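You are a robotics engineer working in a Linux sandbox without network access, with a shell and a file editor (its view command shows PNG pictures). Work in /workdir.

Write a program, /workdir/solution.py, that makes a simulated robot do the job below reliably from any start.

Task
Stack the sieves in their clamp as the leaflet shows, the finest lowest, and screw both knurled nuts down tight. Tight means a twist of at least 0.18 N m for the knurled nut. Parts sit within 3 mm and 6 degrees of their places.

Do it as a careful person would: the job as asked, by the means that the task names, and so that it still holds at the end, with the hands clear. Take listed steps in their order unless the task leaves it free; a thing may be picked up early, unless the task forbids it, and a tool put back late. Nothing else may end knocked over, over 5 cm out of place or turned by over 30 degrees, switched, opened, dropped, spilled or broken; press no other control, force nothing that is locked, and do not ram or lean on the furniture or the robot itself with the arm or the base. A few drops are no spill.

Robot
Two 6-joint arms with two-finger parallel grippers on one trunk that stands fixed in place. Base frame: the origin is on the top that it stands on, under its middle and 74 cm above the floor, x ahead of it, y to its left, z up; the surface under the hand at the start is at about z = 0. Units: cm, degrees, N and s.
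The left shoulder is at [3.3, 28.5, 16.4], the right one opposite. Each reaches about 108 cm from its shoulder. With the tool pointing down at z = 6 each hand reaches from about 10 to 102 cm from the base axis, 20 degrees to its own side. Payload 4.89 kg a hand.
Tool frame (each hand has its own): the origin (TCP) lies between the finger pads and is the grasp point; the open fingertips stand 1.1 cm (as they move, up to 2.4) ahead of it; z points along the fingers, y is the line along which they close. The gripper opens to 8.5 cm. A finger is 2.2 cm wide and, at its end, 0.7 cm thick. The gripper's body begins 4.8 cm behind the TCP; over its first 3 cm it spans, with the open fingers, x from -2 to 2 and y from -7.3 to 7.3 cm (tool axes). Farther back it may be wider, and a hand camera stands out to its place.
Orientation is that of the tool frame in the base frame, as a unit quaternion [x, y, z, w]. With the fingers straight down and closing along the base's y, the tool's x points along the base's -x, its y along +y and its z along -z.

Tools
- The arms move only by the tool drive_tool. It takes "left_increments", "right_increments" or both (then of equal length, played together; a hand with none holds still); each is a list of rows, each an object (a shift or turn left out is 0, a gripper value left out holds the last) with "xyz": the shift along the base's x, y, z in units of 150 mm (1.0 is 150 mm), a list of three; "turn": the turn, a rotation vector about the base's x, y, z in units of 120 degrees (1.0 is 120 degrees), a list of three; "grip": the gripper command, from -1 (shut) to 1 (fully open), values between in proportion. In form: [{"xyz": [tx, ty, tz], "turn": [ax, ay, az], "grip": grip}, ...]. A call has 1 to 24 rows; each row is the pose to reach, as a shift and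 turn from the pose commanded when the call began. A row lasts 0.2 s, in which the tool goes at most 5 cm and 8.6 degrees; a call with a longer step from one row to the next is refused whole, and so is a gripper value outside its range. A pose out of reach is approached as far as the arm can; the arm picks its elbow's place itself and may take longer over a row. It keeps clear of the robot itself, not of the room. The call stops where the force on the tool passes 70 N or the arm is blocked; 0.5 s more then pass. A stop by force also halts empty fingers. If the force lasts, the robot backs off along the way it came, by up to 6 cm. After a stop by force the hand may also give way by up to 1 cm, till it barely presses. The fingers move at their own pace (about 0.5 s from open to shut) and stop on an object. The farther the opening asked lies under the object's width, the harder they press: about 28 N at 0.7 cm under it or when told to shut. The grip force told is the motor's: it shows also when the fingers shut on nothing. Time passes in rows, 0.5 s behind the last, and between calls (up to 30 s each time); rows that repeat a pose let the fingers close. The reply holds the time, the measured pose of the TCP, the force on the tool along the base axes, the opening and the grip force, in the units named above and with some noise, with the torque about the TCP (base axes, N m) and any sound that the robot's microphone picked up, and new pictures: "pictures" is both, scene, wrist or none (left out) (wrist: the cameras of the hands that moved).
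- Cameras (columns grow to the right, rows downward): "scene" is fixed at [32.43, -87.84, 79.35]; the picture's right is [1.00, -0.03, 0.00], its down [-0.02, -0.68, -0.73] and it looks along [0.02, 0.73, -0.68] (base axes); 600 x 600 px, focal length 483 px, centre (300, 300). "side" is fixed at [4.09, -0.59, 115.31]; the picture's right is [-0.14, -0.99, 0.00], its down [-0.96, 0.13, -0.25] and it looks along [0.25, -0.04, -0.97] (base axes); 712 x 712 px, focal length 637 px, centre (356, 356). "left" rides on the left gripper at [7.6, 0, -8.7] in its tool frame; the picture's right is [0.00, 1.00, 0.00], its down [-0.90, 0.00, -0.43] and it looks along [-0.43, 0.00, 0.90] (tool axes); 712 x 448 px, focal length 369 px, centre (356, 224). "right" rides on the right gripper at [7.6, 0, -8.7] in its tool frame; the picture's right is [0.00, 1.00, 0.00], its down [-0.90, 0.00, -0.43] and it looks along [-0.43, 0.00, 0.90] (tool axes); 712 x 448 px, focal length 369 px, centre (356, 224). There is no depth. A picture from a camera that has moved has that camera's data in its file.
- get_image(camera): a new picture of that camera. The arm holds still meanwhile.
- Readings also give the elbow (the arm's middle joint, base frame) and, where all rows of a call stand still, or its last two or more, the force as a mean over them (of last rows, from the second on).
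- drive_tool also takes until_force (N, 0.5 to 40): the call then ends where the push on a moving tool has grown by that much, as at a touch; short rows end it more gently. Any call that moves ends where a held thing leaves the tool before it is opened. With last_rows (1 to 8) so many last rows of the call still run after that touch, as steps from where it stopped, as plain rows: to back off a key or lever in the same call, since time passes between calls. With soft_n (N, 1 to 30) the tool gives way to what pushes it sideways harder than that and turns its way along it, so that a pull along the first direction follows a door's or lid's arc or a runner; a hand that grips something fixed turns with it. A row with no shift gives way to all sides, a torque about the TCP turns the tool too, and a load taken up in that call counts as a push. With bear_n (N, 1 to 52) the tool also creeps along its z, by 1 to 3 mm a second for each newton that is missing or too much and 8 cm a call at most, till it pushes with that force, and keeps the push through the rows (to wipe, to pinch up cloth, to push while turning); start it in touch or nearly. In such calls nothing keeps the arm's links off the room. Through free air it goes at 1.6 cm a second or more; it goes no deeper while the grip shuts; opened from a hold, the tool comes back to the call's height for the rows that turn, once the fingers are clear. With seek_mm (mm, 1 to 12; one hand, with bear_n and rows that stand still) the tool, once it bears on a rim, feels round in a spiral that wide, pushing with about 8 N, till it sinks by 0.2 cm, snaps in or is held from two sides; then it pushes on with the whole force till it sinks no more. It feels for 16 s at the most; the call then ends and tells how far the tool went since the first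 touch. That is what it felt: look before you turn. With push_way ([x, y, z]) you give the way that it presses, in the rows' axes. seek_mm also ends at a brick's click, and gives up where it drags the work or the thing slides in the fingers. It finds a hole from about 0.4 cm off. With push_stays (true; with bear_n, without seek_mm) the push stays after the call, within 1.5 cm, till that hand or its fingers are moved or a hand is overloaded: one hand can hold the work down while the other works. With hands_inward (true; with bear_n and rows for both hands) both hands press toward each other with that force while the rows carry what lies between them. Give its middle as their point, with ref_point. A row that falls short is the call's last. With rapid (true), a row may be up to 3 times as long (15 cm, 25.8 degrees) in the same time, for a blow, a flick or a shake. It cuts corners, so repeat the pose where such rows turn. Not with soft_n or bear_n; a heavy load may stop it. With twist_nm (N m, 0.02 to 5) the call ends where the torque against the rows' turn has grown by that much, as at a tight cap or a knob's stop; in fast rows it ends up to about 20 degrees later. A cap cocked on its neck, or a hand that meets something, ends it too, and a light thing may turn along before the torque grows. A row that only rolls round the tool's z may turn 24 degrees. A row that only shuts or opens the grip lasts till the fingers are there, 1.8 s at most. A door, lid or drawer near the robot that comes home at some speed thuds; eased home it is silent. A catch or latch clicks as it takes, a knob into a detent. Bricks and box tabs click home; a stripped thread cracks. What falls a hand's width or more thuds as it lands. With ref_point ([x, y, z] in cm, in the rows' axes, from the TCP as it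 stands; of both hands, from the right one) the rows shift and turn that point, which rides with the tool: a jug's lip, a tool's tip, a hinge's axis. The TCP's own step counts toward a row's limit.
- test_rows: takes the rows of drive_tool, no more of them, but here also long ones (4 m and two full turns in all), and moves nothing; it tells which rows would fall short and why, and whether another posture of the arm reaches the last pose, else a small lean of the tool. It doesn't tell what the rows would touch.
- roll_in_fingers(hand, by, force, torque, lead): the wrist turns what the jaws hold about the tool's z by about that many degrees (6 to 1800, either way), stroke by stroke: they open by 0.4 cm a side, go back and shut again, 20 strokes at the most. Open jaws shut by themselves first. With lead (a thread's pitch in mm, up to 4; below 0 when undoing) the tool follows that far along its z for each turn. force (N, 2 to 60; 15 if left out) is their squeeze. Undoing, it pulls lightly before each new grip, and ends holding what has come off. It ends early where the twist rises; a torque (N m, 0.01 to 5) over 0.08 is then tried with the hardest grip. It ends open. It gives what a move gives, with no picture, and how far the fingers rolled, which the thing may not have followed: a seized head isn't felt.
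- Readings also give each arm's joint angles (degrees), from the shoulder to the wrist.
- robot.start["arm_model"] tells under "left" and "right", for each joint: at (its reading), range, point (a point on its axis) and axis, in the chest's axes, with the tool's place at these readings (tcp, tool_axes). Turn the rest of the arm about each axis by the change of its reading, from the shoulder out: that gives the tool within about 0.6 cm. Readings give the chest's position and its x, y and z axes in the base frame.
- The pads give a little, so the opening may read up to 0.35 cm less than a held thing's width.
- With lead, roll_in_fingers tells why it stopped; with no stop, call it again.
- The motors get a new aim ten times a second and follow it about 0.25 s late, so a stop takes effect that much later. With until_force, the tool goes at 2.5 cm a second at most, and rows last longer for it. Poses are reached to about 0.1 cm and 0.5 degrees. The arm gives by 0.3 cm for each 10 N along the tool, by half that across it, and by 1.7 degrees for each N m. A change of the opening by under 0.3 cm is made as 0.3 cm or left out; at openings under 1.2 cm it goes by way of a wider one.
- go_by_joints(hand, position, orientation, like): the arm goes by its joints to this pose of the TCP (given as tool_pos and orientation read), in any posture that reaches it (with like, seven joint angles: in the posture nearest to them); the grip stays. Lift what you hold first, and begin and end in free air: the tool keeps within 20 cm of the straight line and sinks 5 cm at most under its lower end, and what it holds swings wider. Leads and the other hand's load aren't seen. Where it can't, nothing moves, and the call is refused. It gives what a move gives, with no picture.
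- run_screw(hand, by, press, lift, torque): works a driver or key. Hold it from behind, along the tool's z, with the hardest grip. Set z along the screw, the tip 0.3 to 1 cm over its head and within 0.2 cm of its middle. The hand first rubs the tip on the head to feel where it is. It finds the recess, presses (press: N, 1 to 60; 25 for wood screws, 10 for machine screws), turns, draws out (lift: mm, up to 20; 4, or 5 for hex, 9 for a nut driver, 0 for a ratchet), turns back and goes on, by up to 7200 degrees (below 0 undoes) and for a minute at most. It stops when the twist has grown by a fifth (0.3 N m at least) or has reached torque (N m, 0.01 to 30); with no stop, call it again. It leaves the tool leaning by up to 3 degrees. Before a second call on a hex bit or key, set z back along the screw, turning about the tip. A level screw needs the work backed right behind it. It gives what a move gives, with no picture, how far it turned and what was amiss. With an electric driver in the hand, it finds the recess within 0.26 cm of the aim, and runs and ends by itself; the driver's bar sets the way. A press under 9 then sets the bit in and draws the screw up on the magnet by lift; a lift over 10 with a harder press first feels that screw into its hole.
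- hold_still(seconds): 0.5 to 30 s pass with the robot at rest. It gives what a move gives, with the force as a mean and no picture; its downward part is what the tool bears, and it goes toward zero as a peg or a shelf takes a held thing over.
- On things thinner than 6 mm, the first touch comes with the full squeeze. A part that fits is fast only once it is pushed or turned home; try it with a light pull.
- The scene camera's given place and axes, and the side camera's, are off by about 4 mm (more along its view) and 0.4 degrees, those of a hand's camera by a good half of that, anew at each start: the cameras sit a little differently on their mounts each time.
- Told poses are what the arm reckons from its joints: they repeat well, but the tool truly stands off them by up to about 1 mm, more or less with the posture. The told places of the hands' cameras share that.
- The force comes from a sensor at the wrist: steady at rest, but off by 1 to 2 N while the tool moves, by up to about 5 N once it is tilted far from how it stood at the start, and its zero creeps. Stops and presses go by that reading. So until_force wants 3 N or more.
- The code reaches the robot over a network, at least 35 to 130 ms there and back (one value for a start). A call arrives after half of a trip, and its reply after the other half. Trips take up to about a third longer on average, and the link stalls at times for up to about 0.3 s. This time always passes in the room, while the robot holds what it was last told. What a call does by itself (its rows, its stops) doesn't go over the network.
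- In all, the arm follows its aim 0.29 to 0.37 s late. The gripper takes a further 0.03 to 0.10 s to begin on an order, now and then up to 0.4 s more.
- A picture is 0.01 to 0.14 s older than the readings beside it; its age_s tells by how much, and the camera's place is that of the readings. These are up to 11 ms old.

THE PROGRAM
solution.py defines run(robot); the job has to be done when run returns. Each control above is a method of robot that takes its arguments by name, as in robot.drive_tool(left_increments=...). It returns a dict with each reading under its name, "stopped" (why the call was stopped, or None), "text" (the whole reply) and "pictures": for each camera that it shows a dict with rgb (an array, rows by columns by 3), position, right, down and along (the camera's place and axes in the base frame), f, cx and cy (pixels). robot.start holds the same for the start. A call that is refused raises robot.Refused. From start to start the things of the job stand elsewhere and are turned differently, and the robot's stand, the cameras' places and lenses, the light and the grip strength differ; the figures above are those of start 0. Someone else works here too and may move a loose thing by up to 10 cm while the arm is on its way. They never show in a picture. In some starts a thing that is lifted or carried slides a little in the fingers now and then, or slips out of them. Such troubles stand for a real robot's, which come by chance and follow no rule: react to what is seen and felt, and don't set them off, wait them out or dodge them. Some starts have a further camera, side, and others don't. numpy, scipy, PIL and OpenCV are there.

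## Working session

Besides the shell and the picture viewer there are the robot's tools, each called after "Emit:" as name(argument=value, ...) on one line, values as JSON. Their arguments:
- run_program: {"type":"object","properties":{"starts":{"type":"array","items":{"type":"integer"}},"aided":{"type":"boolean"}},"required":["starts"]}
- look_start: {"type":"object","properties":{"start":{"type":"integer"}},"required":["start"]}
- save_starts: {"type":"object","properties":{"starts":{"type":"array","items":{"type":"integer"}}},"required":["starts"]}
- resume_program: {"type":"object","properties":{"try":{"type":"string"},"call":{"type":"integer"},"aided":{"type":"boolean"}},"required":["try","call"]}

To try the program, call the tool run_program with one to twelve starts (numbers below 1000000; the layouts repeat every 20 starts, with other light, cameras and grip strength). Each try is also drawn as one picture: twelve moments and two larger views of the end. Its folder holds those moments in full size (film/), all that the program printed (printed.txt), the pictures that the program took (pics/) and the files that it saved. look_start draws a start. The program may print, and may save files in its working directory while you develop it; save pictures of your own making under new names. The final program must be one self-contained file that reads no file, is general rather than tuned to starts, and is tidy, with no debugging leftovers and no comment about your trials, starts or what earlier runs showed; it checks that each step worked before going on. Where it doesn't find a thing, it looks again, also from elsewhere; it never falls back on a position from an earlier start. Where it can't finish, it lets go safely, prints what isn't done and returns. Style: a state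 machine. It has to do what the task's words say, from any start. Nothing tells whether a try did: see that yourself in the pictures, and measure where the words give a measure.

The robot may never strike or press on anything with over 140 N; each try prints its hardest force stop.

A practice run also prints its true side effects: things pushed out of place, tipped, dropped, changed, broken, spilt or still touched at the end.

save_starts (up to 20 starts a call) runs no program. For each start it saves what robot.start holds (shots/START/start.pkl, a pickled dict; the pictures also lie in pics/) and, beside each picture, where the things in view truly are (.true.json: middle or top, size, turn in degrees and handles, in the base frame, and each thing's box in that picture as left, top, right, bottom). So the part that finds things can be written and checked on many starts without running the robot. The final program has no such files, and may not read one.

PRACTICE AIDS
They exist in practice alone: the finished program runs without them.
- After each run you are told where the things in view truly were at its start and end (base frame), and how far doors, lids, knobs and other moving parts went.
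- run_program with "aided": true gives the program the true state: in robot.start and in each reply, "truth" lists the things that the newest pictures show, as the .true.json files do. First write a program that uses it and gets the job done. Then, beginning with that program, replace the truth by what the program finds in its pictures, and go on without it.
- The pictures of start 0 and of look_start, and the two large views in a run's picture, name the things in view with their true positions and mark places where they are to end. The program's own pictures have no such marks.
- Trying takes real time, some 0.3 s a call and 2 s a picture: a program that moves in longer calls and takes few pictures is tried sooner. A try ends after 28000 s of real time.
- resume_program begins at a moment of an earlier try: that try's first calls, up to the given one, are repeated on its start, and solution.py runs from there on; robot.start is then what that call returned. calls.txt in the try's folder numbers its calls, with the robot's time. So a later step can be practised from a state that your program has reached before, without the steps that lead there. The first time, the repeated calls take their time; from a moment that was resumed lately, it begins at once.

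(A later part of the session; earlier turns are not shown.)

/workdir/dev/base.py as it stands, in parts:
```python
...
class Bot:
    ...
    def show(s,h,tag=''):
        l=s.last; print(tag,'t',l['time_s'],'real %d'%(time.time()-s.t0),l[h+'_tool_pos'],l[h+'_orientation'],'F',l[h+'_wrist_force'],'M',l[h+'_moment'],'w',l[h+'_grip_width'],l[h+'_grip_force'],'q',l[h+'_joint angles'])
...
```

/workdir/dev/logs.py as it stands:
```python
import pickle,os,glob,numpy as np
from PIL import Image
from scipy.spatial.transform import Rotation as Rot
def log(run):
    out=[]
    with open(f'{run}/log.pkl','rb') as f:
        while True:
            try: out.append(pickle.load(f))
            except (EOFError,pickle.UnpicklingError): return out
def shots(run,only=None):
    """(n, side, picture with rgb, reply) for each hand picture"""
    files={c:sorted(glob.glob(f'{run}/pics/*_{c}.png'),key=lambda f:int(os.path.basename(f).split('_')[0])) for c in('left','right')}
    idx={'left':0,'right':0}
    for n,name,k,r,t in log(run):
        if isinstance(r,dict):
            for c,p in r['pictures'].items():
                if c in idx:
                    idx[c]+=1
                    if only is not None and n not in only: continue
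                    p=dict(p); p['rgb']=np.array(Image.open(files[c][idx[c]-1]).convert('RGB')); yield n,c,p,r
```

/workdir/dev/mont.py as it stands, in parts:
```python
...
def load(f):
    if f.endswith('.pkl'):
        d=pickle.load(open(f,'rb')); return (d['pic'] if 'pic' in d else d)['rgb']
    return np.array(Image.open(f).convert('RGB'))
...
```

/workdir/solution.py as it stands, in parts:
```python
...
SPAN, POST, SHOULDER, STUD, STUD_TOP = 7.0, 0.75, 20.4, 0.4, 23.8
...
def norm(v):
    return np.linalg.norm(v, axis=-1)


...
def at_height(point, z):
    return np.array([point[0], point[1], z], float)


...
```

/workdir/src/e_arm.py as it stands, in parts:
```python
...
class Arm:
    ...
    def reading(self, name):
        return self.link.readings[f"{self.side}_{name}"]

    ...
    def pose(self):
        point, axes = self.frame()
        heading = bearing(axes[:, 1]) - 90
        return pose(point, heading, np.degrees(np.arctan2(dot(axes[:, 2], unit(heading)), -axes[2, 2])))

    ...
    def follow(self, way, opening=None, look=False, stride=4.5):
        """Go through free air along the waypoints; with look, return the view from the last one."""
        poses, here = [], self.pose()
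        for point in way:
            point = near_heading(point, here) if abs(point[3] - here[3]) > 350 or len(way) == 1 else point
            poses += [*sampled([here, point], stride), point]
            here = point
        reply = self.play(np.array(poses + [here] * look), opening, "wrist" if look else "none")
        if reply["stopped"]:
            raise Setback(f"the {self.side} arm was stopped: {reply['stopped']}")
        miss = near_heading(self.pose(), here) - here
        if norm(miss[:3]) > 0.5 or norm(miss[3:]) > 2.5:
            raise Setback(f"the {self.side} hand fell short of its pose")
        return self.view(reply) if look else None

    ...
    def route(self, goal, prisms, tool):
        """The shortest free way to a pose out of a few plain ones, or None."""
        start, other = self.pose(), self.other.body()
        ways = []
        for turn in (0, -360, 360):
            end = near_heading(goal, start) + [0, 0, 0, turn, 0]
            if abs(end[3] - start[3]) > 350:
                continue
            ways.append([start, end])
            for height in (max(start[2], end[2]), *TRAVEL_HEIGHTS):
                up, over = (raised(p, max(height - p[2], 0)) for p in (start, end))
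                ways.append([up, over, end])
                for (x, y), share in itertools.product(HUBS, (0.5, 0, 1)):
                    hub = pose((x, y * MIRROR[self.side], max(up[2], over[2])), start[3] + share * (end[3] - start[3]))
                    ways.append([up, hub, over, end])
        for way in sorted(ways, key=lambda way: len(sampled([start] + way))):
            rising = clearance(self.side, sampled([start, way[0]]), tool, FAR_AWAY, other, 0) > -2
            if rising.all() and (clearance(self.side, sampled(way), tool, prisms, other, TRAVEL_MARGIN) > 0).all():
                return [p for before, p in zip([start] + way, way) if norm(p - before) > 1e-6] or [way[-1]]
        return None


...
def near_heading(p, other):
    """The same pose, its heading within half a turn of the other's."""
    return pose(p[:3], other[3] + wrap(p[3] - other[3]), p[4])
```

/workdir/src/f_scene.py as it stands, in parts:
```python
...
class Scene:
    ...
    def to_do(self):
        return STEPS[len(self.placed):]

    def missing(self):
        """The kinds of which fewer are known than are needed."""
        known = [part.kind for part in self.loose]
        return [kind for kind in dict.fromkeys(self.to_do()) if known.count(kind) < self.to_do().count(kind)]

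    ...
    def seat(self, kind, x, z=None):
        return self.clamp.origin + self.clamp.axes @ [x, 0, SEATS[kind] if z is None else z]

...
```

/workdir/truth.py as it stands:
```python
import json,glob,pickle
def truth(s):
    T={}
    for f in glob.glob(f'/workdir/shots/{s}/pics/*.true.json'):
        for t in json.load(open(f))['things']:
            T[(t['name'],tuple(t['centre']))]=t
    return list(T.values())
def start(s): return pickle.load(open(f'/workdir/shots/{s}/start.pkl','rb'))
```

```bash
cd /workdir; cat src/f_scene.py src/g_plan.py
```

```text
# ---------------------------------------------------------------- what is known of the table

SEATS = {**{kind: FLOOR + PITCH * i for i, kind in enumerate(STACK)},  # heights of the undersides
         "bar": SHOULDER, "washer": SHOULDER + 1.4, "nut": SHOULDER + 2.4}
NUT_START = 23.6  # where a nut meets the thread
CLOSE = 32.0  # from nearer than this a label can be read


@dataclass(eq=False)
class Part:
    kind: str
    origin: np.ndarray  # the middle of its underside
    angle: float = None  # the bearing of a sieve's label or of the bar's length
    merit: float = 0.0
    blank: list = field(default_factory=list)  # the sides from which a sieve showed no label
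    set_aside: int = 0

    def prism(self):
        shape = SHAPES[self.kind]
        if self.kind == "bar":
            return prism(self.origin, shape.height, half=(BAR_HALF, shape.radius), angle=self.angle)
        return prism(self.origin, shape.height, shape.radius)

    def likely_angle(self):
        """The known angle; for a label not yet seen, the unseen side that is most towards the robot."""
        if self.angle is not None:
            return self.angle
        sides = 180 + np.array([0.0, 40, -40, 80, -80, 120, -120, 180])
        return next((a for a in sides if all(abs(wrap(a - seen)) > 60 for seen in self.blank)), sides[0])

    def covers(self, point):
        return prism_gap(np.array([[*at_height(point, 0.3), 0]]), [self.prism()]) < 0.6


@dataclass
class Hold:
    """How a part sits in the fingers: its origin and axes in the tool frame, its angle from its own x."""
    part: Part
    offset: np.ndarray
    axes: np.ndarray
    angle: float = None
    found: float = 0.0

    @property
    def tilt(self):
        return np.degrees(np.arctan2(self.axes[2, 0], -self.axes[2, 2]))

    def hand_pose(self, origin, heading):
        """The pose that has the part standing level at this place."""
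        hand = pose(origin, heading, self.tilt)
        hand[:3] -= tool_axes(hand) @ self.offset
        return hand

    def balls(self):
        shape = SHAPES[self.part.kind]
        if self.part.kind == "bar":
            spots = np.linspace(-7.3, 7.3, 9)[:, None] * unit(0.0)
        else:
            spots = max(shape.radius - 1.3, 0) * unit(np.arange(0.0, 360, 45))
        size = min(shape.radius, 1.35)
        return np.column_stack([self.offset + (spots + size * UP) @ self.axes.T, np.full(len(spots), size)])

    def corners(self, view):
        """Points round the part, in the base frame."""
        shape = SHAPES[self.part.kind]
        plan = (shape.radius + 0.15) * unit(np.arange(0.0, 360, 20))
        plan[:, 0] += np.sign(plan[:, 0]) * (BAR_HALF - 0.5) * (self.part.kind == "bar")
        return view.tcp + (self.offset + np.vstack([plan, plan + shape.height * UP]) @ self.axes.T) @ view.tool.T


def things_in(view, kinds, low, high):
    """The parts of these kinds that a view shows on a patch of the table."""
    plan, robot = Plan(view, low, high), arm_foot("left") + arm_foot("right") + CAMERA_STAND[:1]
    parts = [Part(kind, fit.origin, fit.angle if kind in ("bar", "clamp") else None, merit)
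             for kind in kinds for fit, merit in sightings(view, plan, kind)
             if prism_gap(np.array([[*fit.origin, 0]]), robot) > 0.8]
    return sorted(parts, key=lambda part: -part.merit)


def without_rivals(parts):
    """Of parts that claim the same place, the likeliest."""
    kept = []
    for part in sorted(parts, key=lambda part: -part.merit):
        if not any(other.covers(part.origin) or part.covers(other.origin) for other in kept):
            kept.append(part)
    return kept


class Scene:
    def __init__(self):
        self.clamp = None
        self.leaflet = [prism((66, 0), 27, half=(14, 45))]
        self.loose = []
        self.placed = []  # pairs of kind and place along the clamp
        self.mirages = []  # where a close look did not bear out a far one

    def to_do(self):
        return STEPS[len(self.placed):]

    def missing(self):
        """The kinds of which fewer are known than are needed."""
        known = [part.kind for part in self.loose]
        return [kind for kind in dict.fromkeys(self.to_do()) if known.count(kind) < self.to_do().count(kind)]

    def free_places(self, kind):
        places = (SPAN, -SPAN) if kind in ("washer", "nut") else (0.0,)
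        return [x for x in places if (kind, x) not in self.placed]

    def seat(self, kind, x, z=None):
        return self.clamp.origin + self.clamp.axes @ [x, 0, SEATS[kind] if z is None else z]

    def front(self):
        """The bearing of the clamp's long side that faces the robot."""
        return 180 + wrap(self.clamp.angle - 90, 180)

    def stack_top(self):
        stacked = [kind for kind, _ in self.placed if kind in STACK]
        return SEATS[stacked[-1]] + SHAPES[stacked[-1]].height if stacked else 0.0

    def barred(self):
        return len(self.placed) > len(STACK)

    # obstacles

    def fixtures(self, arm):
        return CAMERA_STAND + arm_foot(arm.other.side) + self.leaflet

    def posts(self):
        return [prism(self.seat("bar", x), top, radius) for x in (SPAN, -SPAN)
                for top, radius in ((SHOULDER, POST), (STUD_TOP, STUD))]

    def on_table(self, without=None):
        centre, angle = self.clamp.origin, self.clamp.angle
        prisms = [prism(centre, BASE_TOP, half=BASE_HALF, angle=angle), prism(centre, max(self.stack_top(), RING_TOP), RING)]
        prisms += [prism(centre, STUD_TOP + 0.7, 1.5, (SPAN, 0), angle, SHOULDER)] * self.barred()
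        return prisms + self.posts() + [part.prism() for part in self.loose if part is not without]

    def for_travel(self, arm):
        """Loose parts may have been moved, so all the table counts as taken up to their height."""
        prisms = self.fixtures(arm) + [prism((30, -5), CUP.height, half=(40, 70))]
        if self.clamp is not None:
            prisms += [prism(self.clamp.origin, STUD_TOP + 0.7, 1.5 if self.barred() else POST, (SPAN, 0), self.clamp.angle),
                       prism(self.clamp.origin, self.stack_top(), CUP.radius)]
        return prisms

    # learning from views

    def believable(self, part):
        on_leaflet = prism_gap(np.array([[*part.origin, 0]]), self.leaflet[:1]) < 0
        in_stack = self.placed and norm((part.origin - self.clamp.origin)[:2]) < RING
        mirage = part.merit < 0.65 and any(norm(part.origin - spot) < 1.5 for spot in self.mirages)
        return not (on_leaflet or in_stack or mirage)

    def take_stock(self, sighted):
        """Rebuild the list of loose parts from what several far views showed."""
        merged = []
        for part in sorted(filter(self.believable, sighted), key=lambda part: -part.merit):
            same = next((p for p in merged if p.kind == part.kind and norm(p.origin - part.origin) < 1.5), None)
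            if same is None:
                merged.append(Part(part.kind, part.origin, part.angle, part.merit))
            else:
                same.merit += part.merit / 2
        clamp = max((p for p in merged if p.kind == "clamp"), key=lambda p: p.merit, default=None)
        if clamp is not None:
            self.clamp = Fit(clamp.origin, level_axes(wrap(clamp.angle + 90, 180) - 90))
        self.loose = []
        for part in without_rivals([p for p in merged if p.kind != "clamp"]):
            if part.kind in self.missing():
                self.loose.append(part)

    def update(self, view, centre, reach):
        """Correct the loose parts round a place from a view; returns those that it shows."""
        low, high = np.maximum(centre[:2] - reach, BENCH[0]), np.minimum(centre[:2] + reach, BENCH[1])
        news = without_rivals(filter(self.believable, things_in(view, dict.fromkeys(self.to_do()), low, high)))
        pairs = [(norm(new.origin - old.origin), new, old) for new in news for old in self.loose if new.kind == old.kind]
        seen = []
        for gap, new, old in sorted(pairs, key=lambda pair: pair[0]):
            if old not in seen and new in news and (gap < 1.5 or (new.merit > 0.45 and gap < 16)):
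                if gap > 1.0:
                    old.angle, old.blank = None, []
                old.origin, old.angle = new.origin, new.angle if new.kind == "bar" else old.angle
                seen.append(old)
                news.remove(new)
        for new in news:
            if new.merit > 0.5 and new.kind in self.missing():
                self.loose.append(new)
                seen.append(new)
        for part in seen:
            if part.kind in SIEVES and norm(view.eye - part.origin) < CLOSE:
                label = label_bearing(view, part.origin, np.eye(3))
                part.angle = part.angle if label is None else label
                part.blank += [bearing(view.eye - part.origin)] * (label is None)
        return seen

    def refit_clamp(self, view, load=None):
        """Measure the clamp afresh; returns how far it stood from where it was thought to be."""
        def outline(eye):
            return clamp_outline(eye, self.stack_top(), self.barred())

        mask = view.hiding(load.corners(view)) if load else None
        level = level_axes(self.clamp.angle)
        before = self.seat("bar", 0)
        for reach, step, turns in ((0.6, 0.15, (-1.5, 0, 1.5)), (11.0, 0.3, np.arange(-21.0, 22, 3))):
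            origin, axes = best_shift(view, outline, at_height(before, 0), level, grid(reach, step), turns, mask)
            fit = refine(view, outline, origin, axes, (0.5, 0.5, 0, 0.2, 0.2, 3), (5, 3, 2, 1.5), mask)
            if fit.found > 0.55 and fit.in_view > 0.15:
                self.clamp = fit
                return norm(self.seat("bar", 0) - before)
        raise Setback("the clamp does not show where it should")

    def stud(self, view, x, load):
        """The tip of a stud, measured on the stud itself."""
        low = SEATS["nut"] if ("washer", x) in self.placed else SEATS["washer"]
        guess = at_height(self.seat("bar", x, STUD_TOP), 0)
        fit = refine(view, lambda eye: stud_outline(eye, 0, low), guess, np.eye(3), (0.08, 0.08, 0, 0, 0, 0),
                     (3, 2, 1.5), view.hiding(load.corners(view)))
        return fit.origin if fit.found > 0.6 and fit.in_view > 0.5 else guess


# ---------------------------------------------------------------- choosing a move

HOVER = 5.0  # over the grasp
ENTRY = 26.6  # a part's underside as it passes over the studs
GRASP_MARGIN = 0.35
TILTS = (0, 15, -15, 25, -25, 35, -35, 45, -45)
COMPASS = np.arange(0.0, 360, 5)


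def parked(arm):
    return pose((46, -55 * MIRROR[arm.side], 37), 0)


@dataclass
class Move:
    """One arm takes a part, to a place in the clamp or, without one, to a better spot on the table."""
    arm: Arm
    part: Part
    pick: np.ndarray
    place: float = None
    heading: float = None
    cost: float = 0.0


def pick_poses(part, headings, tilt):
    shape, lean = SHAPES[part.kind], np.sin(np.radians(tilt))
    tips = part.origin + 0.9 * lean * unit(headings) + (shape.pinch + 0.85 * abs(lean)) * UP
    poses = np.column_stack([tips, headings, np.full(len(headings), float(tilt))])
    poses[:, :3] -= tip_lead(shape.width) * tool_axes(poses)[..., 2]
    return poses


def hold_from(part, pick):
    tool, angle = tool_axes(pick), part.angle
    return Hold(part, (part.origin - pick[:3]) @ tool, tool.T @ level_axes(pick[3]), None if angle is None else angle - pick[3])


class Planner:
    def __init__(self, scene, arms):
        self.scene, self.arms = scene, arms

    def room(self, arm, poses, tool, prisms, margin=GRASP_MARGIN):
        return clearance(arm.side, poses, tool, prisms, arm.other.body(parked(arm.other)), margin)

    def table_cost(self, arm, part, poses, hold):
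        """The cost of going down to each pose on the table and up again; infinite where there is no room."""
        scene, hand = self.scene, hand_balls(SHAPES[part.kind].opening)
        prisms = scene.fixtures(arm) + scene.on_table(part)
        room = np.minimum(self.room(arm, poses, hand, prisms), self.room(arm, raised(poses, 2.5), hand, prisms))
        above = self.room(arm, raised(poses, HOVER), hand, scene.for_travel(arm), 0.3)
        return np.where(np.minimum(room, above) > 0, 1.5 - np.minimum(room, 1.5), np.inf) + self.roll_cost(arm, poses)

    def clamp_cost(self, arm, hold, x, headings):
        """The cost of setting a held part in its place with each heading."""
        scene, kind = self.scene, hold.part.kind
        poses = np.array([hold.hand_pose(scene.seat(kind, x), heading) for heading in headings])
        prisms = scene.fixtures(arm) + (scene.posts() if kind in STACK else [])
        room = np.minimum.reduce([self.room(arm, raised(poses, dz), hand_balls(SHAPES[kind].opening), prisms)
                                  for dz in np.linspace(0, ENTRY - SEATS[kind], 3)])
        cost = np.where(room > 0, 2 * (1.3 - np.minimum(room, 1.3)), np.inf)
        return cost + self.roll_cost(arm, poses) * (8 if kind == "nut" else 1)

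    @staticmethod
    def roll_cost(arm, poses):
        return np.nan_to_num(arm_chain(arm.side, poses)[0][:, 5] / 180) ** 2

    def pick_cost(self, arm, part, poses):
        here = arm.pose()
        cost = self.table_cost(arm, part, poses, None) + norm(poses[:, :2] - parked(arm)[:2]) / 40
        cost += abs(wrap(poses[:, 3] - here[3])) / (60 if norm(here[:2] - part.origin[:2]) < 4 else 400)
        if part.kind in SIEVES:
            askew = abs(wrap(poses[:, 3] + 180 - part.likely_angle()))
            cost += np.clip(askew - 50, 0, 30) / (4 if part.angle is None else 40)
        return cost

    def place_headings(self, kind):
        return self.scene.clamp.angle + (np.array([0.0, 180]) if kind == "bar" else COMPASS)

    def direct(self, arm, part, x):
        """The best way for an arm to take a part straight to a place in the clamp."""
        headings = self.place_headings(part.kind)
        if part.kind in SIEVES:
            grips = headings + part.likely_angle() - self.scene.front()
        else:
            grips = headings - headings[0] + (part.angle or 0.0)
        picks = pick_poses(part, grips, 0)
        cost = self.pick_cost(arm, part, picks)[:, None] + self.clamp_cost(arm, hold_from(part, picks[0]), x, headings)
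        if part.kind in SIEVES:
            cost[~np.eye(len(cost), dtype=bool)] = np.inf
        i, j = np.unravel_index(cost.argmin(), cost.shape)
        return Move(arm, part, picks[i], x, headings[j], cost[i, j] + norm(self.scene.seat("bar", x)[:2] - parked(arm)[:2]) / 40)

    def awkward(self, arm, part, tilt):
        """The best way for an arm to pick a part up at all."""
        picks = pick_poses(part, part.angle + np.array([0.0, 180]) if part.kind == "bar" else COMPASS, tilt)
        cost = self.table_cost(arm, part, picks, None) + abs(tilt) / 25 + norm(picks[:, :2] - parked(arm)[:2]) / 40
        here = arm.pose()
        if norm(here[:2] - part.origin[:2]) < 4:
            cost += (abs(wrap(picks[:, 3] - here[3])) + abs(tilt - here[4])) / 40
        return Move(arm, part, picks[cost.argmin()], cost=cost.min())

    def next_move(self):
        kind = self.scene.to_do()[0]
        pairs = list(itertools.product(self.arms, [part for part in self.scene.loose if part.kind == kind]))
        moves = [self.direct(arm, part, x) for arm, part in pairs for x in self.scene.free_places(kind)]
        if not any(np.isfinite(move.cost) for move in moves):
            moves = [self.awkward(arm, part, tilt) for arm, part in pairs for tilt in TILTS]
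        best = min(moves, key=lambda move: move.cost)
        if not np.isfinite(best.cost):
            raise Setback(f"the {kind} lies out of reach")
        return best

    def spot(self, arm):
        """A pose that sets the held part down in the open, turned as it is wanted in the clamp."""
        scene, hold = self.scene, arm.load
        part = hold.part
        spots = np.array([(x, y, 0.0) for x in np.arange(26, 49, 2) for y in np.arange(-48, 49, 2)])
        size = BAR_HALF if part.kind == "bar" else SHAPES[part.kind].radius
        balls = np.pad(spots + UP / 2, ((0, 0), (0, 1)), constant_values=size)[:, None]
        free = np.minimum(prism_gap(balls, scene.on_table(part) + scene.leaflet), prism_gap(balls, scene.posts()) + size - 9)
        home = (38, -22 * MIRROR[arm.side] * (part.set_aside % 2 == 0))
        order = np.argsort(norm(spots[:, :2] - home) / 8 - np.minimum(free, 3.5))
        headings = arm.pose()[3] + COMPASS
        wanted = scene.clamp.angle if part.kind == "bar" else scene.front()
        for origin in spots[order][free[order] > 0.8][:12]:
            poses = np.array([hold.hand_pose(origin, heading) for heading in headings])
            cost = self.table_cost(arm, part, poses, hold)
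            if hold.angle is None:
                cost += abs(wrap(headings - headings[0])) / 60
            else:
                cost += abs(wrap(headings + hold.angle - wanted, 180 if part.kind == "bar" else 360)) / 60
            if np.isfinite(cost.min()):
                return poses[cost.argmin()]
        raise Setback("no free spot is left on the table")
```

```bash
cd /workdir; cat src/h_job.py; cat dev/harness.py; cat dev/env.py
```

```text
# ---------------------------------------------------------------- the job

MOST_SETBACKS, MOST_LOOKS = 8, 9  # for one step; before one grasp
OVERVIEW = (("right", 38, -40), ("left", 38, 26), ("left", 40, 4), ("right", 40, -18))
FURTHER_VIEWS = (("right", 30, -18), ("right", 32, -56), ("right", 47, -36), ("left", 30, 14), ("left", 34, 48), ("left", 47, 20))


class Job:
    """A state machine: each state is a method that returns the next one."""

    def __init__(self, robot):
        self.link = Link(robot)
        self.arms = {side: Arm(self.link, side) for side in MIRROR}
        self.arms["left"].other, self.arms["right"].other = self.arms["right"], self.arms["left"]
        self.scene = Scene()
        self.planner = Planner(self.scene, list(self.arms.values()))
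        self.move = None
        self.setbacks = self.looks = 0

    def run(self):
        state = self.rise
        while state:
            try:
                state = state()
            except Setback as why:
                print(f"setback: {why}")
                self.setbacks += 1
                if self.setbacks > MOST_SETBACKS:
                    raise Stuck(why) from None
                state = self.recover

    # moving about

    def travel(self, arm, goal, opening=None, look=False):
        tool = arm.tool() if opening is None else np.vstack([arm.tool(), hand_balls(opening)])
        way = arm.route(goal, self.scene.for_travel(arm), tool)
        if way is None:
            raise Setback(f"the {arm.side} arm has no free way")
        return arm.follow(way, opening, look)

    def park(self, arm):
        if norm(arm.pose()[:3] - parked(arm)[:3]) > 2:
            self.travel(arm, parked(arm), None if arm.load else OPEN)

    def overview(self, side, x, y):
        """A view straight down from high up; an arm's first one also shows how its camera sits."""
        arm = self.arms[side]
        if norm(arm.other.pose()[:2] - (x, y)) < 32:
            self.park(arm.other)
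        view = self.travel(arm, pose((x, y, 37), 0, -25), OPEN, look=True)
        if arm.camera is NOMINAL:
            picture = self.link.readings["pictures"][side]
            camera, matched = fitted_camera(picture, view.table_colour())
            if matched < 0.6:
                raise Setback(f"the {side} camera does not show its fingers")
            arm.camera = camera
        return arm.view(self.link.readings)

    # states: finding the parts

    def rise(self):
        for arm in self.arms.values():
            here = arm.pose()
            arm.follow([raised(here, max(37 - here[2], 0))], OPEN)
        return self.survey

    def survey(self):
        """Look the table over, from further places too while something is missing."""
        scene, views, sighted = self.scene, [], []
        kinds = list(dict.fromkeys(scene.to_do())) + ["clamp"] * (not scene.placed)
        for place in OVERVIEW + FURTHER_VIEWS:
            if len(views) >= len(OVERVIEW) and scene.clamp is not None and not scene.missing():
                break
            views.append(self.overview(*place))
            sighted += things_in(views[-1], kinds, *BENCH)
            if len(views) == len(OVERVIEW):
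                scene.leaflet = leaflet_prisms(views)
            if len(views) >= len(OVERVIEW):
                scene.take_stock(sighted)
        if scene.clamp is None:
            raise Stuck("the clamp is not standing anywhere in view")
        return self.approach

    def search(self):
        """Look round the place where the part was, from higher up."""
        arm, part = self.move.arm, self.move.part
        here = arm.pose()
        for height in (17, 30):
            view = arm.follow([raised(here, max(height - here[2], 0))], look=True)
            if part in self.scene.update(view, part.origin, 16):
                return self.approach
        self.scene.mirages.append(part.origin)
        return self.survey

    def approach(self):
        """Hover over the next part till a fresh look agrees with the plan."""
        scene = self.scene
        if scene.to_do()[0] not in [part.kind for part in scene.loose]:
            scene.loose = []
            raise Setback(f"no {scene.to_do()[0]} is in view")
        self.looks += 1
        if self.looks > MOST_LOOKS:
            raise Setback(f"the {scene.to_do()[0]} does not stay where it is seen")
        move = self.move = self.planner.next_move()
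        self.park(move.arm.other)
        before = move.part.origin
        view = self.travel(move.arm, raised(move.pick, HOVER), SHAPES[move.part.kind].opening, look=True)
        if move.part not in scene.update(view, before, 12):
            return self.search
        self.move = self.planner.next_move()
        change = near_heading(self.move.pick, move.pick) - move.pick
        same = self.move.arm is move.arm and norm(change[:3]) < 0.6 and norm(change[3:]) < 11
        unread = move.part.kind in SIEVES and move.part.angle is None and self.move.place is not None
        return self.grasp if same and not (unread and len(move.part.blank) < 5) else self.approach

    # states: taking a part

    def grasp(self):
        arm, part, pick = self.move.arm, self.move.part, self.move.pick
        shape, outline = SHAPES[part.kind], OUTLINES[part.kind]
        touched, view = arm.feel([raised(pick, HOVER - 0.5), pick], 0.5, 5.0, look=True)
        fit = None if touched else fit_on_table(view, outline, part.origin, pick[3], 0.45)
        if touched or fit.found < 0.45 or norm(fit.origin - part.origin) > 0.35:
            arm.follow([raised(arm.pose(), pick[2] + HOVER - arm.pose()[2])])
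            return self.approach
        pick = pick + [*(fit.origin - part.origin), 0, 0]
        arm.follow([pick])
        part.origin = fit.origin
        view = arm.grip(shape.width - 1.0, look=True)
        fit = refine(view, outline, part.origin, level_axes(pick[3]), (0.2, 0.2, 0, 0, 0, 0.3 * (part.kind == "bar")), (3, 2, 1.5))
        arm.load = Hold(part, (fit.origin - view.tcp) @ view.tool, view.tool.T @ fit.axes,
                        None if part.angle is None else part.angle - pick[3], fit.found)
        if not arm.holds():
            raise Setback(f"the fingers missed the {part.kind}")
        self.read_label(arm, view)
        self.scene.loose.remove(part)
        self.looks = 0
        arm.follow([raised(pick, HOVER)])
        return self.set_aside if self.move.place is None else self.carry

    def read_label(self, arm, view):
        hold = arm.load
        if hold.part.kind in SIEVES:
            label = label_bearing(view, view.tcp + view.tool @ hold.offset, view.tool @ hold.axes)
            hold.angle = hold.angle if label is None else label

    def check_hold(self, arm, view):
        """Measure the part in the fingers again; returns whether it has slid."""
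        hold = arm.load
        if not arm.holds():
            raise Setback(f"the {hold.part.kind} slipped out of the fingers")
        outline, origin, axes = OUTLINES[hold.part.kind], view.tcp + view.tool @ hold.offset, view.tool @ hold.axes
        fit = refine(view, outline, origin, axes, (0.1, 0.1, 0, 0, 0, 0), (3, 2, 1.5))
        slid = norm(fit.origin - origin) > 0.07 or fit.found < hold.found - 0.25
        if slid:
            shifts = grid(1.2, 0.1) @ np.array([axes[:, 0], axes[:, 2], axes[:, 1]])
            starts = [best_shift(view, outline, origin, axes @ Rotation.from_euler("y", pitch, degrees=True).as_matrix(), shifts)
                      for pitch in (0, -8, 8, -16, 16)]
            fit = max((refine(view, outline, *start, (0.4, 0.05, 0.4, 0, 5, 0)) for start in starts), key=lambda f: f.found)
            hold.axes, hold.found = view.tool.T @ fit.axes, fit.found
        hold.offset = (fit.origin - view.tcp) @ view.tool
        return slid

    def set_aside(self):
        """Stand the held part on a free spot, from where it can be taken squarely."""
        arm = self.move.arm
        goal = self.planner.spot(arm)
        hold, part = arm.load, arm.load.part
        origin = goal[:3] + tool_axes(goal) @ hold.offset
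        self.check_hold(arm, self.travel(arm, raised(goal, HOVER), look=True))
        goal = hold.hand_pose(origin, goal[3])
        arm.follow([raised(goal, HOVER), raised(goal, 3.2)])
        arm.feel([raised(goal, -0.4)], 0.25)
        arm.grip(SHAPES[part.kind].opening)
        arm.load = None
        part.origin, part.angle, part.blank = origin, None if hold.angle is None else hold.angle + goal[3], []
        part.set_aside += 1
        self.scene.loose.append(part)
        arm.follow([raised(goal, HOVER)])
        if part.set_aside > 5:
            raise Setback(f"the {part.kind} cannot be taken as it is needed")
        return self.approach

    # states: fitting a part

    def place_heading(self):
        """The heading that has a sieve's label facing the front."""
        hold = self.move.arm.load
        if hold.part.kind in SIEVES and hold.angle is not None:
            return self.scene.front() - hold.angle
        if hold.part.kind == "bar":
            return self.move.heading + wrap(self.scene.clamp.angle - self.move.heading, 180)
        return self.move.heading

    def over_seat(self, z):
        move = self.move
        return move.arm.load.hand_pose(self.scene.seat(move.part.kind, move.place, z), self.place_heading())

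    def carry(self):
        """Bring the part over the clamp and measure both; the bar waits to one side, to leave the studs in view."""
        arm, kind = self.move.arm, self.move.part.kind
        for _ in range(3):
            goal = self.over_seat(ENTRY)
            goal[:3] += 4.0 * unit(goal[3] + 90) * (kind == "bar")
            view = self.travel(arm, goal, look=True)
            self.check_hold(arm, view)
            if self.scene.refit_clamp(view, arm.load) < 0.7:
                cost = self.planner.clamp_cost(arm, arm.load, self.move.place, [self.place_heading()])
                if not np.isfinite(cost[0]) or abs(arm.load.tilt) > (2.5 if kind == "nut" else 12):
                    return self.set_aside
                self.view = view
                return self.lower if kind in STACK else self.thread
        raise Setback("the clamp does not stay where it is seen")

    def lower(self):
        """Go down between the posts and seat the part on the stack."""
        arm, kind = self.move.arm, self.move.part.kind
        view = arm.follow([self.over_seat(ENTRY), self.over_seat(SEATS[kind] + 2.0)], look=True)
        self.check_hold(arm, view)
        self.scene.refit_clamp(view, arm.load)
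        self.settle(self.over_seat(SEATS[kind]), 1.6)
        return self.release

    def thread(self):
        """Pass the part's hole, or the bar's two, over the stud."""
        arm, kind = self.move.arm, self.move.part.kind
        tip = self.scene.seat(kind, 0, STUD_TOP) if kind == "bar" else self.scene.stud(self.view, self.move.place, arm.load)
        low = NUT_START if kind == "nut" else SEATS[kind]
        goal = arm.load.hand_pose(at_height(tip, low), self.place_heading())
        arm.follow([raised(goal, ENTRY - low), raised(goal, STUD_TOP + 0.7 - low)])
        self.settle(goal, STUD_TOP + 0.6 - low)
        return self.screw if kind == "nut" else self.release

    def settle(self, goal, lead_in):
        """Lower the part by feel till it is home."""
        arm = self.move.arm
        arm.feel([raised(goal, lead_in), raised(goal, -0.5)], 0.2)
        if arm.holds() and arm.pose()[2] > goal[2] + 0.3:
            arm.seek(8, 4)
            arm.feel([raised(arm.pose(), goal[2] - 0.5 - arm.pose()[2])], 0.2)
        if not arm.holds():
            raise Setback(f"the {self.move.part.kind} slipped out of the fingers")
        if arm.pose()[2] > goal[2] + 0.3:
            raise Setback(f"the {self.move.part.kind} does not go home")

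    def screw(self):
        arm = self.move.arm
        for _ in range(5):
            reply = self.link.call("roll_in_fingers", hand=arm.side, by=1800, lead=THREAD, torque=TWIST)
            if reply["stopped"]:
                break
        else:
            arm.load = None
            raise Setback("the nut does not get tight")
        return self.release

    def release(self):
        """Let go, and see that the part sits in its place."""
        arm, kind, x = self.move.arm, self.move.part.kind, self.move.place
        arm.grip(SHAPES[kind].opening)
        arm.load = None
        view = arm.follow([raised(arm.pose(), 3.5)], look=True)
        seat, axes = self.scene.seat(kind, x), level_axes(self.scene.clamp.angle)
        fit = refine(view, OUTLINES[kind], *best_shift(view, OUTLINES[kind], seat, axes, grid(0.45, 0.15)), (0.3, 0.3, 0.3, 3, 3, 1))
        self.check = (fit.origin - seat, np.degrees(np.arccos(fit.axes[2, 2])), fit.found)
        self.scene.placed.append((kind, x))
        self.setbacks = 0
        here = arm.pose()
        arm.follow([raised(here, max(ENTRY + 2.6 - here[2], 0))])
        return self.approach if self.scene.to_do() else self.finish

    def recover(self):
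        """Back out of whatever went wrong and take the step up again."""
        self.looks = 0
        for arm in self.arms.values():
            if arm.load and not arm.holds():
                arm.grip(SHAPES[arm.load.part.kind].opening)
                arm.load = None
            here = arm.pose()
            arm.follow([raised(here, max(ENTRY + 3.8 - here[2], 0))])
        if any(arm.load for arm in self.arms.values()):
            return self.set_aside
        return self.survey if self.scene.clamp is None or self.scene.missing() else self.approach

    def finish(self):
        for arm in self.arms.values():
            self.park(arm)
        print("done: the sieves are stacked and both nuts are tight")


def run(robot):
    job = Job(robot)
    try:
        job.run()
    except Stuck as why:
        print(f"stopped: {why}; not done: {', '.join(job.scene.to_do())}")


# ================= development harness (not part of the final program)
import pickle as _pickle, time as _time
class _Recorder:
    def __init__(s, robot, limit):
        s._r=robot; s._t0=_time.time(); s._limit=limit; s._hard=0
        s.Refused=robot.Refused; s.start=robot.start; s._n=0
        s._f=open('log.pkl','wb'); s._dump('start',{},robot.start)
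    def _dump(s,name,k,r):
        if isinstance(r,dict):
            r=dict(r); r['pictures']={c:{a:b for a,b in p.items() if a!='rgb'} for c,p in (r.get('pictures') or {}).items()}
        _pickle.dump((s._n,name,k,r,_time.time()-s._t0),s._f); s._f.flush()
    def __getattr__(s,name):
        f=getattr(s._r,name)
        def call(**k):
            if _time.time()-s._t0>s._limit or s._hard>5: raise SystemExit('guard')
            s._n+=1
            try: r=f(**k)
            except s._r.Refused as e:
                s._dump(name,k,'REFUSED '+str(e)); raise
            s._dump(name,k,r)
            if r.get('stopped') and 'limit' in r['stopped']: s._hard+=1
            return r
        return call
_run=run
def run(robot):
    rec=_Recorder(robot,_LIMIT)
    try: _run(rec)
    except SystemExit as e: print('EXIT',e)
    print('real %d s, %d calls'%(_time.time()-rec._t0,rec._n))
import sys,os,glob,time; sys.path[:0]=['/workdir','/workdir/dev']
from logs import *; from mont import mont; from truth import truth,start
for _f in sorted(glob.glob('/workdir/src/*.py')): exec(compile(open(_f).read(),_f,'exec'))
np.set_printoptions(precision=2,suppress=True,linewidth=170)
def mkview(c,p,r,mount=None):
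    return View(p,mount or NOMINAL,np.array(r[c+'_tool_pos']),Rotation.from_quat(r[c+'_orientation']).as_matrix(),r[c+'_grip_width'])
def key(n):
    if n=='sieve clamp': return 'clamp'
    for k in SHAPES:
        if k in n.split(): return k
def draw(view,items,box=None,zoom=3):
    im=view.rgb.astype(np.uint8); x0,y0,x1,y1=box or (0,0,712,448); x0=max(0,int(x0));y0=max(0,int(y0))
    im=cv2.resize(im[y0:int(y1),x0:int(x1)],None,fx=zoom,fy=zoom,interpolation=cv2.INTER_CUBIC)
    for shape,f in items:
        o=shape((view.eye-f.origin)@f.axes); _,px,n=projected(view,o,f.origin,f.axes)
        for q,k in zip(px,o[:,6]): cv2.circle(im,tuple(np.round((q+0.5-[x0,y0])*zoom-0.5).astype(int).tolist()),1,[(255,0,0),(0,255,255),(255,0,255)][int(k)],-1)
    return im
DATA=sorted(glob.glob('/workdir/runs/00[78]_*'))
def dataset():
    """per run: list of (n,side,view,truth things)"""
    for run in DATA:
        S=list(shots(run)); M={}
        for c in('left','right'):
            n,cc,p,r=[x for x in S if x[1]==c and x[3][c+'_tool_pos'][0]<40 and x[0]>0][0]; M[c]=fitted_camera(p,mkview(c,p,r).table_colour())[0]
        yield run,[(n,c,mkview(c,p,r,M[c]),r['truth']) for n,c,p,r in S if n>0]
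def origin_of(t): return at_height(t['centre'],t['foot_top_z'][0])
```

View /workdir/start0/pics/000_scene.png

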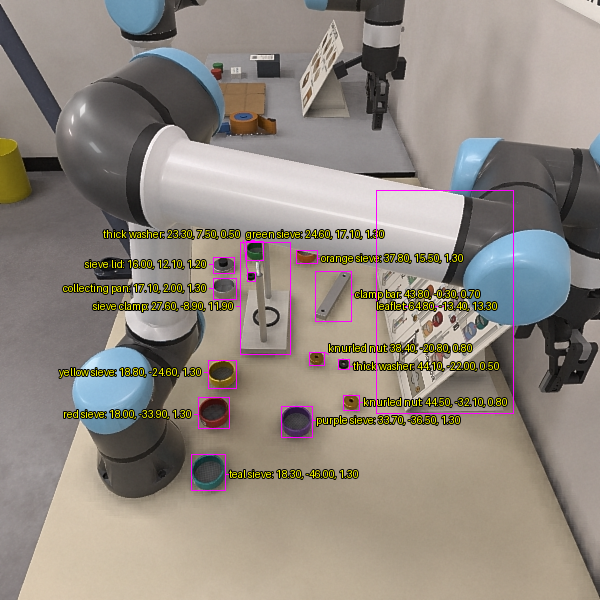

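```bash
cd /workdir; cat dev/t_surv.py dev/logs.py dev/mont.py; ls runs; ls runs/008_start24 runs/008_start24/pics | head -40; nproc; free -g
```

```text
exec(open('/workdir/dev/env.py').read())
for run,V in dataset():
    views=[v for n,c,v,T in V[:4]]; T={(t['name'],tuple(t['centre'])):t for x in V[:4] for t in x[3]}.values()
    sc=Scene(); t0=time.time(); sighted=sum((things_in(v,list(SHAPES)+['clamp'],*BENCH) for v in views),[]); sc.leaflet=leaflet_prisms(views); sc.take_stock(sighted)
    lf=[t for t in T if t['name']=='leaflet'][0]; p=sc.leaflet[0]
    err=[min(norm((q.origin-origin_of(t))[:2]) for t in T if key(t['name'])==q.kind) for q in sc.loose]
    print(run[-7:],sc.missing(),'maxerr %.2f minmerit %.2f'%(max(err),min(q.merit for q in sc.loose)),'leaf',np.array(p[:2])-lf['centre'][:2],round(np.degrees(np.arctan2(p[3],p[2]))-90-lf['yaw'],1),round(time.time()-t0,1))
    class A: pass
    link=A(); link.readings=log(run)[-1][3]; arms={s:Arm(link,s) for s in MIRROR}; arms['left'].other=arms['right']; arms['right'].other=arms['left']
    pl=Planner(sc,list(arms.values())); out=[]; t0=time.time()
    for q in sc.loose:
        if q.kind in SIEVES: q.angle=[t['yaw']-90. for t in T if key(t['name'])==q.kind][0]
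    for k in STEPS:
        try: m=pl.next_move()
        except Setback as e: out.append(str(e)); sc.placed.append((k,0)); continue
        out.append(f"{k[:3]}:{m.arm.side[0]}{wrap(m.pick[3]):.0f}"+(f">{wrap(m.heading):.0f}" if m.place is not None else f"/T{m.pick[4]:.0f}"))
        sc.loose.remove(m.part); sc.placed.append((k,m.place if m.place is not None else sc.free_places(k)[0]))
    print('   ',' '.join(out),round(time.time()-t0,1))
import pickle,os,glob,numpy as np
from PIL import Image
from scipy.spatial.transform import Rotation as Rot
def log(run):
    out=[]
    with open(f'{run}/log.pkl','rb') as f:
        while True:
            try: out.append(pickle.load(f))
            except (EOFError,pickle.UnpicklingError): return out
def shots(run,only=None):
    """(n, side, picture with rgb, reply) for each hand picture"""
    files={c:sorted(glob.glob(f'{run}/pics/*_{c}.png'),key=lambda f:int(os.path.basename(f).split('_')[0])) for c in('left','right')}
    idx={'left':0,'right':0}
    for n,name,k,r,t in log(run):
        if isinstance(r,dict):
            for c,p in r['pictures'].items():
                if c in idx:
                    idx[c]+=1
                    if only is not None and n not in only: continue
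                    p=dict(p); p['rgb']=np.array(Image.open(files[c][idx[c]-1]).convert('RGB')); yield n,c,p,r
import sys,pickle,numpy as np,cv2
from PIL import Image
def load(f):
    if f.endswith('.pkl'):
        d=pickle.load(open(f,'rb')); return (d['pic'] if 'pic' in d else d)['rgb']
    return np.array(Image.open(f).convert('RGB'))
def mont(ims,cols,out,labels=None,scale=1):
    H=max(i.shape[0] for i in ims);W=max(i.shape[1] for i in ims)
    rows=-(-len(ims)//cols); M=np.zeros((rows*H,cols*W,3),np.uint8)
    for k,i in enumerate(ims):
        i=np.ascontiguousarray(i)
        if labels: cv2.putText(i,labels[k],(4,16),0,0.55,(255,0,0),2)
        M[k//cols*H:k//cols*H+i.shape[0],k%cols*W:k%cols*W+i.shape[1]]=i
    if scale!=1: M=cv2.resize(M,None,fx=scale,fy=scale,interpolation=cv2.INTER_AREA if scale<1 else cv2.INTER_CUBIC)
    Image.fromarray(M).save(out)
if __name__=='__main__':
    cols=int(sys.argv[1]); sc=float(sys.argv[2]); fs=sys.argv[3:]
    mont([load(f).copy() for f in fs],cols,'/workdir/pics/m.png',[f.split('/')[-1][:-4] for f in fs],sc)
003_start14
004_start0
005_start0
006_start12
007_start1
007_start2
007_start3
007_start8
008_start24
008_start25
008_start26
008_start27
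008_start30
008_start31
008_start35
008_start57
runs/008_start24:
calls.txt
film
film.png
log.pkl
pics
printed.txt
solution.py

runs/008_start24/pics:
000_left.json
000_left.png
000_right.json
000_right.png
000_scene.json
000_scene.png
000_side.json
000_side.png
003_right.json
003_right.png
005_left.json
005_left.png
006_left.json
006_left.png
009_right.json
009_right.png
010_right.json
010_right.png
012_right.json
012_right.png
013_right.json
013_right.png
015_right.json
015_right.png
016_right.json
016_right.png
017_right.json
017_right.png
020_left.json
020_left.png
2
               total        used        free      shared  buff/cache   available
Mem:               3           0           3           0           0           3
Swap:              0           0           0
```

```bash
cd /workdir; python - <<'E'
import re
p='src/e_arm.py'; s=open(p).read()
s=s.replace("""            point = near_heading(point, here) if abs(point[3] - here[3]) > 350 or len(way) == 1 else point
""","""            point = near_heading(point, here)
""")
s=s.replace("""                return [p for before, p in zip([start] + way, way) if norm(p - before) > 1e-6] or [way[-1]]
""","""                legs = [(a, b) for a, b in zip([start] + way, way) if norm(b - a) > 1e-6]
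                return [p for a, b in legs for p in [(a + b) / 2] * int(abs(b[3] - a[3]) > 170) + [b]] or [way[-1]]
""")
open(p,'w').write(s)
p='src/h_job.py'; s=open(p).read()
s=s.replace("""        self.move = None
        self.setbacks""","""        self.move = self.view = None
        self.setbacks""")
open(p,'w').write(s)
E
cat > dev/harness.py <<'E'


# ================= development harness (not part of the final program)
import pickle as _pickle, time as _time, traceback as _tb
np.set_printoptions(precision=2,suppress=True,linewidth=200)
_R=[None]
class _Recorder:
    def __init__(s, robot, limit):
        s._r=robot; s._t0=_time.time(); s._limit=limit; s._hard=0; s._t=0
        s.Refused=robot.Refused; s.start=robot.start; s._n=0
        s._f=open('log.pkl','wb'); s._dump('start',{},robot.start); s._g=open('trace.txt','w'); s._s=open('states.pkl','wb')
    def _dump(s,name,k,r):
        if isinstance(r,dict):
            r=dict(r); r['pictures']={c:{a:b for a,b in p.items() if a!='rgb'} for c,p in (r.get('pictures') or {}).items()}
        _pickle.dump((s._n,name,k,r,_time.time()-s._t0),s._f); s._f.flush()
    def note(s,*a):
        print(f'[{s._n} {s._t:.0f}s]',*a,file=s._g,flush=True)
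    def __getattr__(s,name):
        f=getattr(s._r,name)
        def call(**k):
            if _time.time()-s._t0>s._limit or s._hard>5: raise SystemExit('guard')
            s._n+=1
            try: r=f(**k)
            except s._r.Refused as e:
                s._dump(name,k,'REFUSED '+str(e)); s.note('REFUSED',e); raise
            s._dump(name,k,r); s._t=r.get('time_s',s._t)
            if r.get('stopped'): s.note('   stop:',r['stopped'][:90])
            if r.get('stopped') and 'limit' in r['stopped']: s._hard+=1
            return r
        return call
def _plain(o):
    if isinstance(o,Arm): return dict(side=o.side,load=_plain(o.load),camera=_plain(o.camera))
    if isinstance(o,(list,tuple)): return [_plain(x) for x in o]
    if isinstance(o,(Part,Hold,Move,Fit,Scene,Camera)): return {k:_plain(v) for k,v in vars(o).items()}
    return o
def _trace(name):
    f=getattr(Job,name)
    def g(self):
        R=_R[0]; m=self.move
        R.note(name.upper(),(self.scene.to_do() or ['-'])[0], '' if m is None or name not in('grasp',) else f'{m.arm.side} pick {m.pick} place {m.place} {m.heading} part {m.part.origin} {m.part.angle}')
        _pickle.dump((R._n,name,_plain(self.scene),_plain(m),{k:_plain(a) for k,a in self.arms.items()}),R._s); R._s.flush()
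        try: return f(self)
        except Setback as e: R.note('SETBACK',e); raise
    setattr(Job,name,g)
for _n in _STATES:
    if hasattr(Job,_n): _trace(_n)
def _spy(cls,name,show):
    f=getattr(cls,name,None)
    if f is None: return
    def g(self,*a,**k):
        r=f(self,*a,**k)
        try: _R[0].note('   '+name,show(self,r,*a))
        except Exception as e: _R[0].note('   '+name,'spy failed',e)
        return r
    setattr(cls,name,g)
def _f(f): return f'{f.origin} a{f.angle:.1f} tilt{np.degrees(np.arccos(min(1,f.axes[2,2]))):.1f} v{f.in_view:.2f} f{f.found:.2f}'
_spy(Scene,'refit_clamp',lambda s,r,*a:f'{r:.2f} {_f(s.clamp)}')
_spy(Scene,'stud',lambda s,r,v,x,*a:f'{r-at_height(s.seat("bar",x,STUD_TOP),0)}')
_spy(Scene,'take_stock',lambda s,r,*a:f'missing {s.missing()} '+' '.join(f'{p.kind}:{p.merit:.2f}' for p in s.loose))
_spy(Job,'check_hold',lambda s,r,arm,*a:f'{r} {arm.load.offset} tilt {arm.load.tilt:.1f} f{arm.load.found:.2f} a {arm.load.angle} w {arm.reading("grip_width")}')
_spy(Arm,'feel',lambda s,r,way,*a:f'{r[0]} dz {s.pose()[2]-way[-1][2]:.2f} F {s.reading("wrist_force")}')
_spy(Arm,'seek',lambda s,r,*a:s.link.readings['text'][:200])
_spy(Job,'release',lambda s,r,*a:s.check)
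_run=run
def run(robot):
    rec=_R[0]=_Recorder(robot,_LIMIT)
    try: _run(rec)
    except SystemExit as e: print('EXIT',e)
    except Exception: print(_tb.format_exc()[-900:])
    print('real %d s, sim %d s, %d calls'%(_time.time()-rec._t0,rec._t,rec._n))
E
cat > build.sh <<'E'
#!/bin/bash
# build.sh [dev [limit]]
cd /workdir
cat src/*.py > solution.py
if [ "$1" = dev ]; then
printf "\n_LIMIT=${2:-2400}\n_STATES='rise survey search approach grasp set_aside carry lower thread screw release recover finish inspect reseat give_up'.split()\n" >> solution.py
cat dev/harness.py >> solution.py
fi
python -c "import ast;ast.parse(open('/workdir/solution.py').read())"
E
chmod +x build.sh; ./build.sh dev 1500; cat dev/fake.py | head -60
```

```text
import sys,numpy as np,pickle,time
sys.path.insert(0,'/workdir')
from truth import *
from scipy.spatial.transform import Rotation as Rot
class Fake:
    class Refused(Exception): pass
    def __init__(s,n):
        s.start=start(n); s.start['truth']=truth(n); s.r=dict(s.start); s.t=0
    def drive_tool(s,**k):
        r=dict(s.r)
        for h in('left','right'):
            rows=k.get(h+'_increments')
            if rows:
                assert len(rows)<=24
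                P=np.array([[0,0,0]]+[x['xyz'] for x in rows])*15; V=np.array([[0,0,0]]+[x['turn'] for x in rows])*120
                assert np.linalg.norm(np.diff(P,axis=0),axis=1).max()<5; assert np.linalg.norm(np.diff(V,axis=0),axis=1).max()<8.6,np.linalg.norm(np.diff(V,axis=0),axis=1).max()
                r[h+'_tool_pos']=list(np.array(r[h+'_tool_pos'])+P[-1]); r[h+'_orientation']=list((Rot.from_rotvec(V[-1],degrees=True)*Rot.from_quat(r[h+'_orientation'])).as_quat())
                s.t+=0.2*len(rows)+0.6
        s.r=r; return r
if __name__=='__main__':
    import os; os.chdir('/tmp')
    g={}; exec(open('/workdir/solution.py').read(),g)
    for n in range(20):
        f=Fake(n); g['LOGT'].clear(); t=time.time(); g['run'](f); print(n,round(f.t),round(time.time()-t,1))
```

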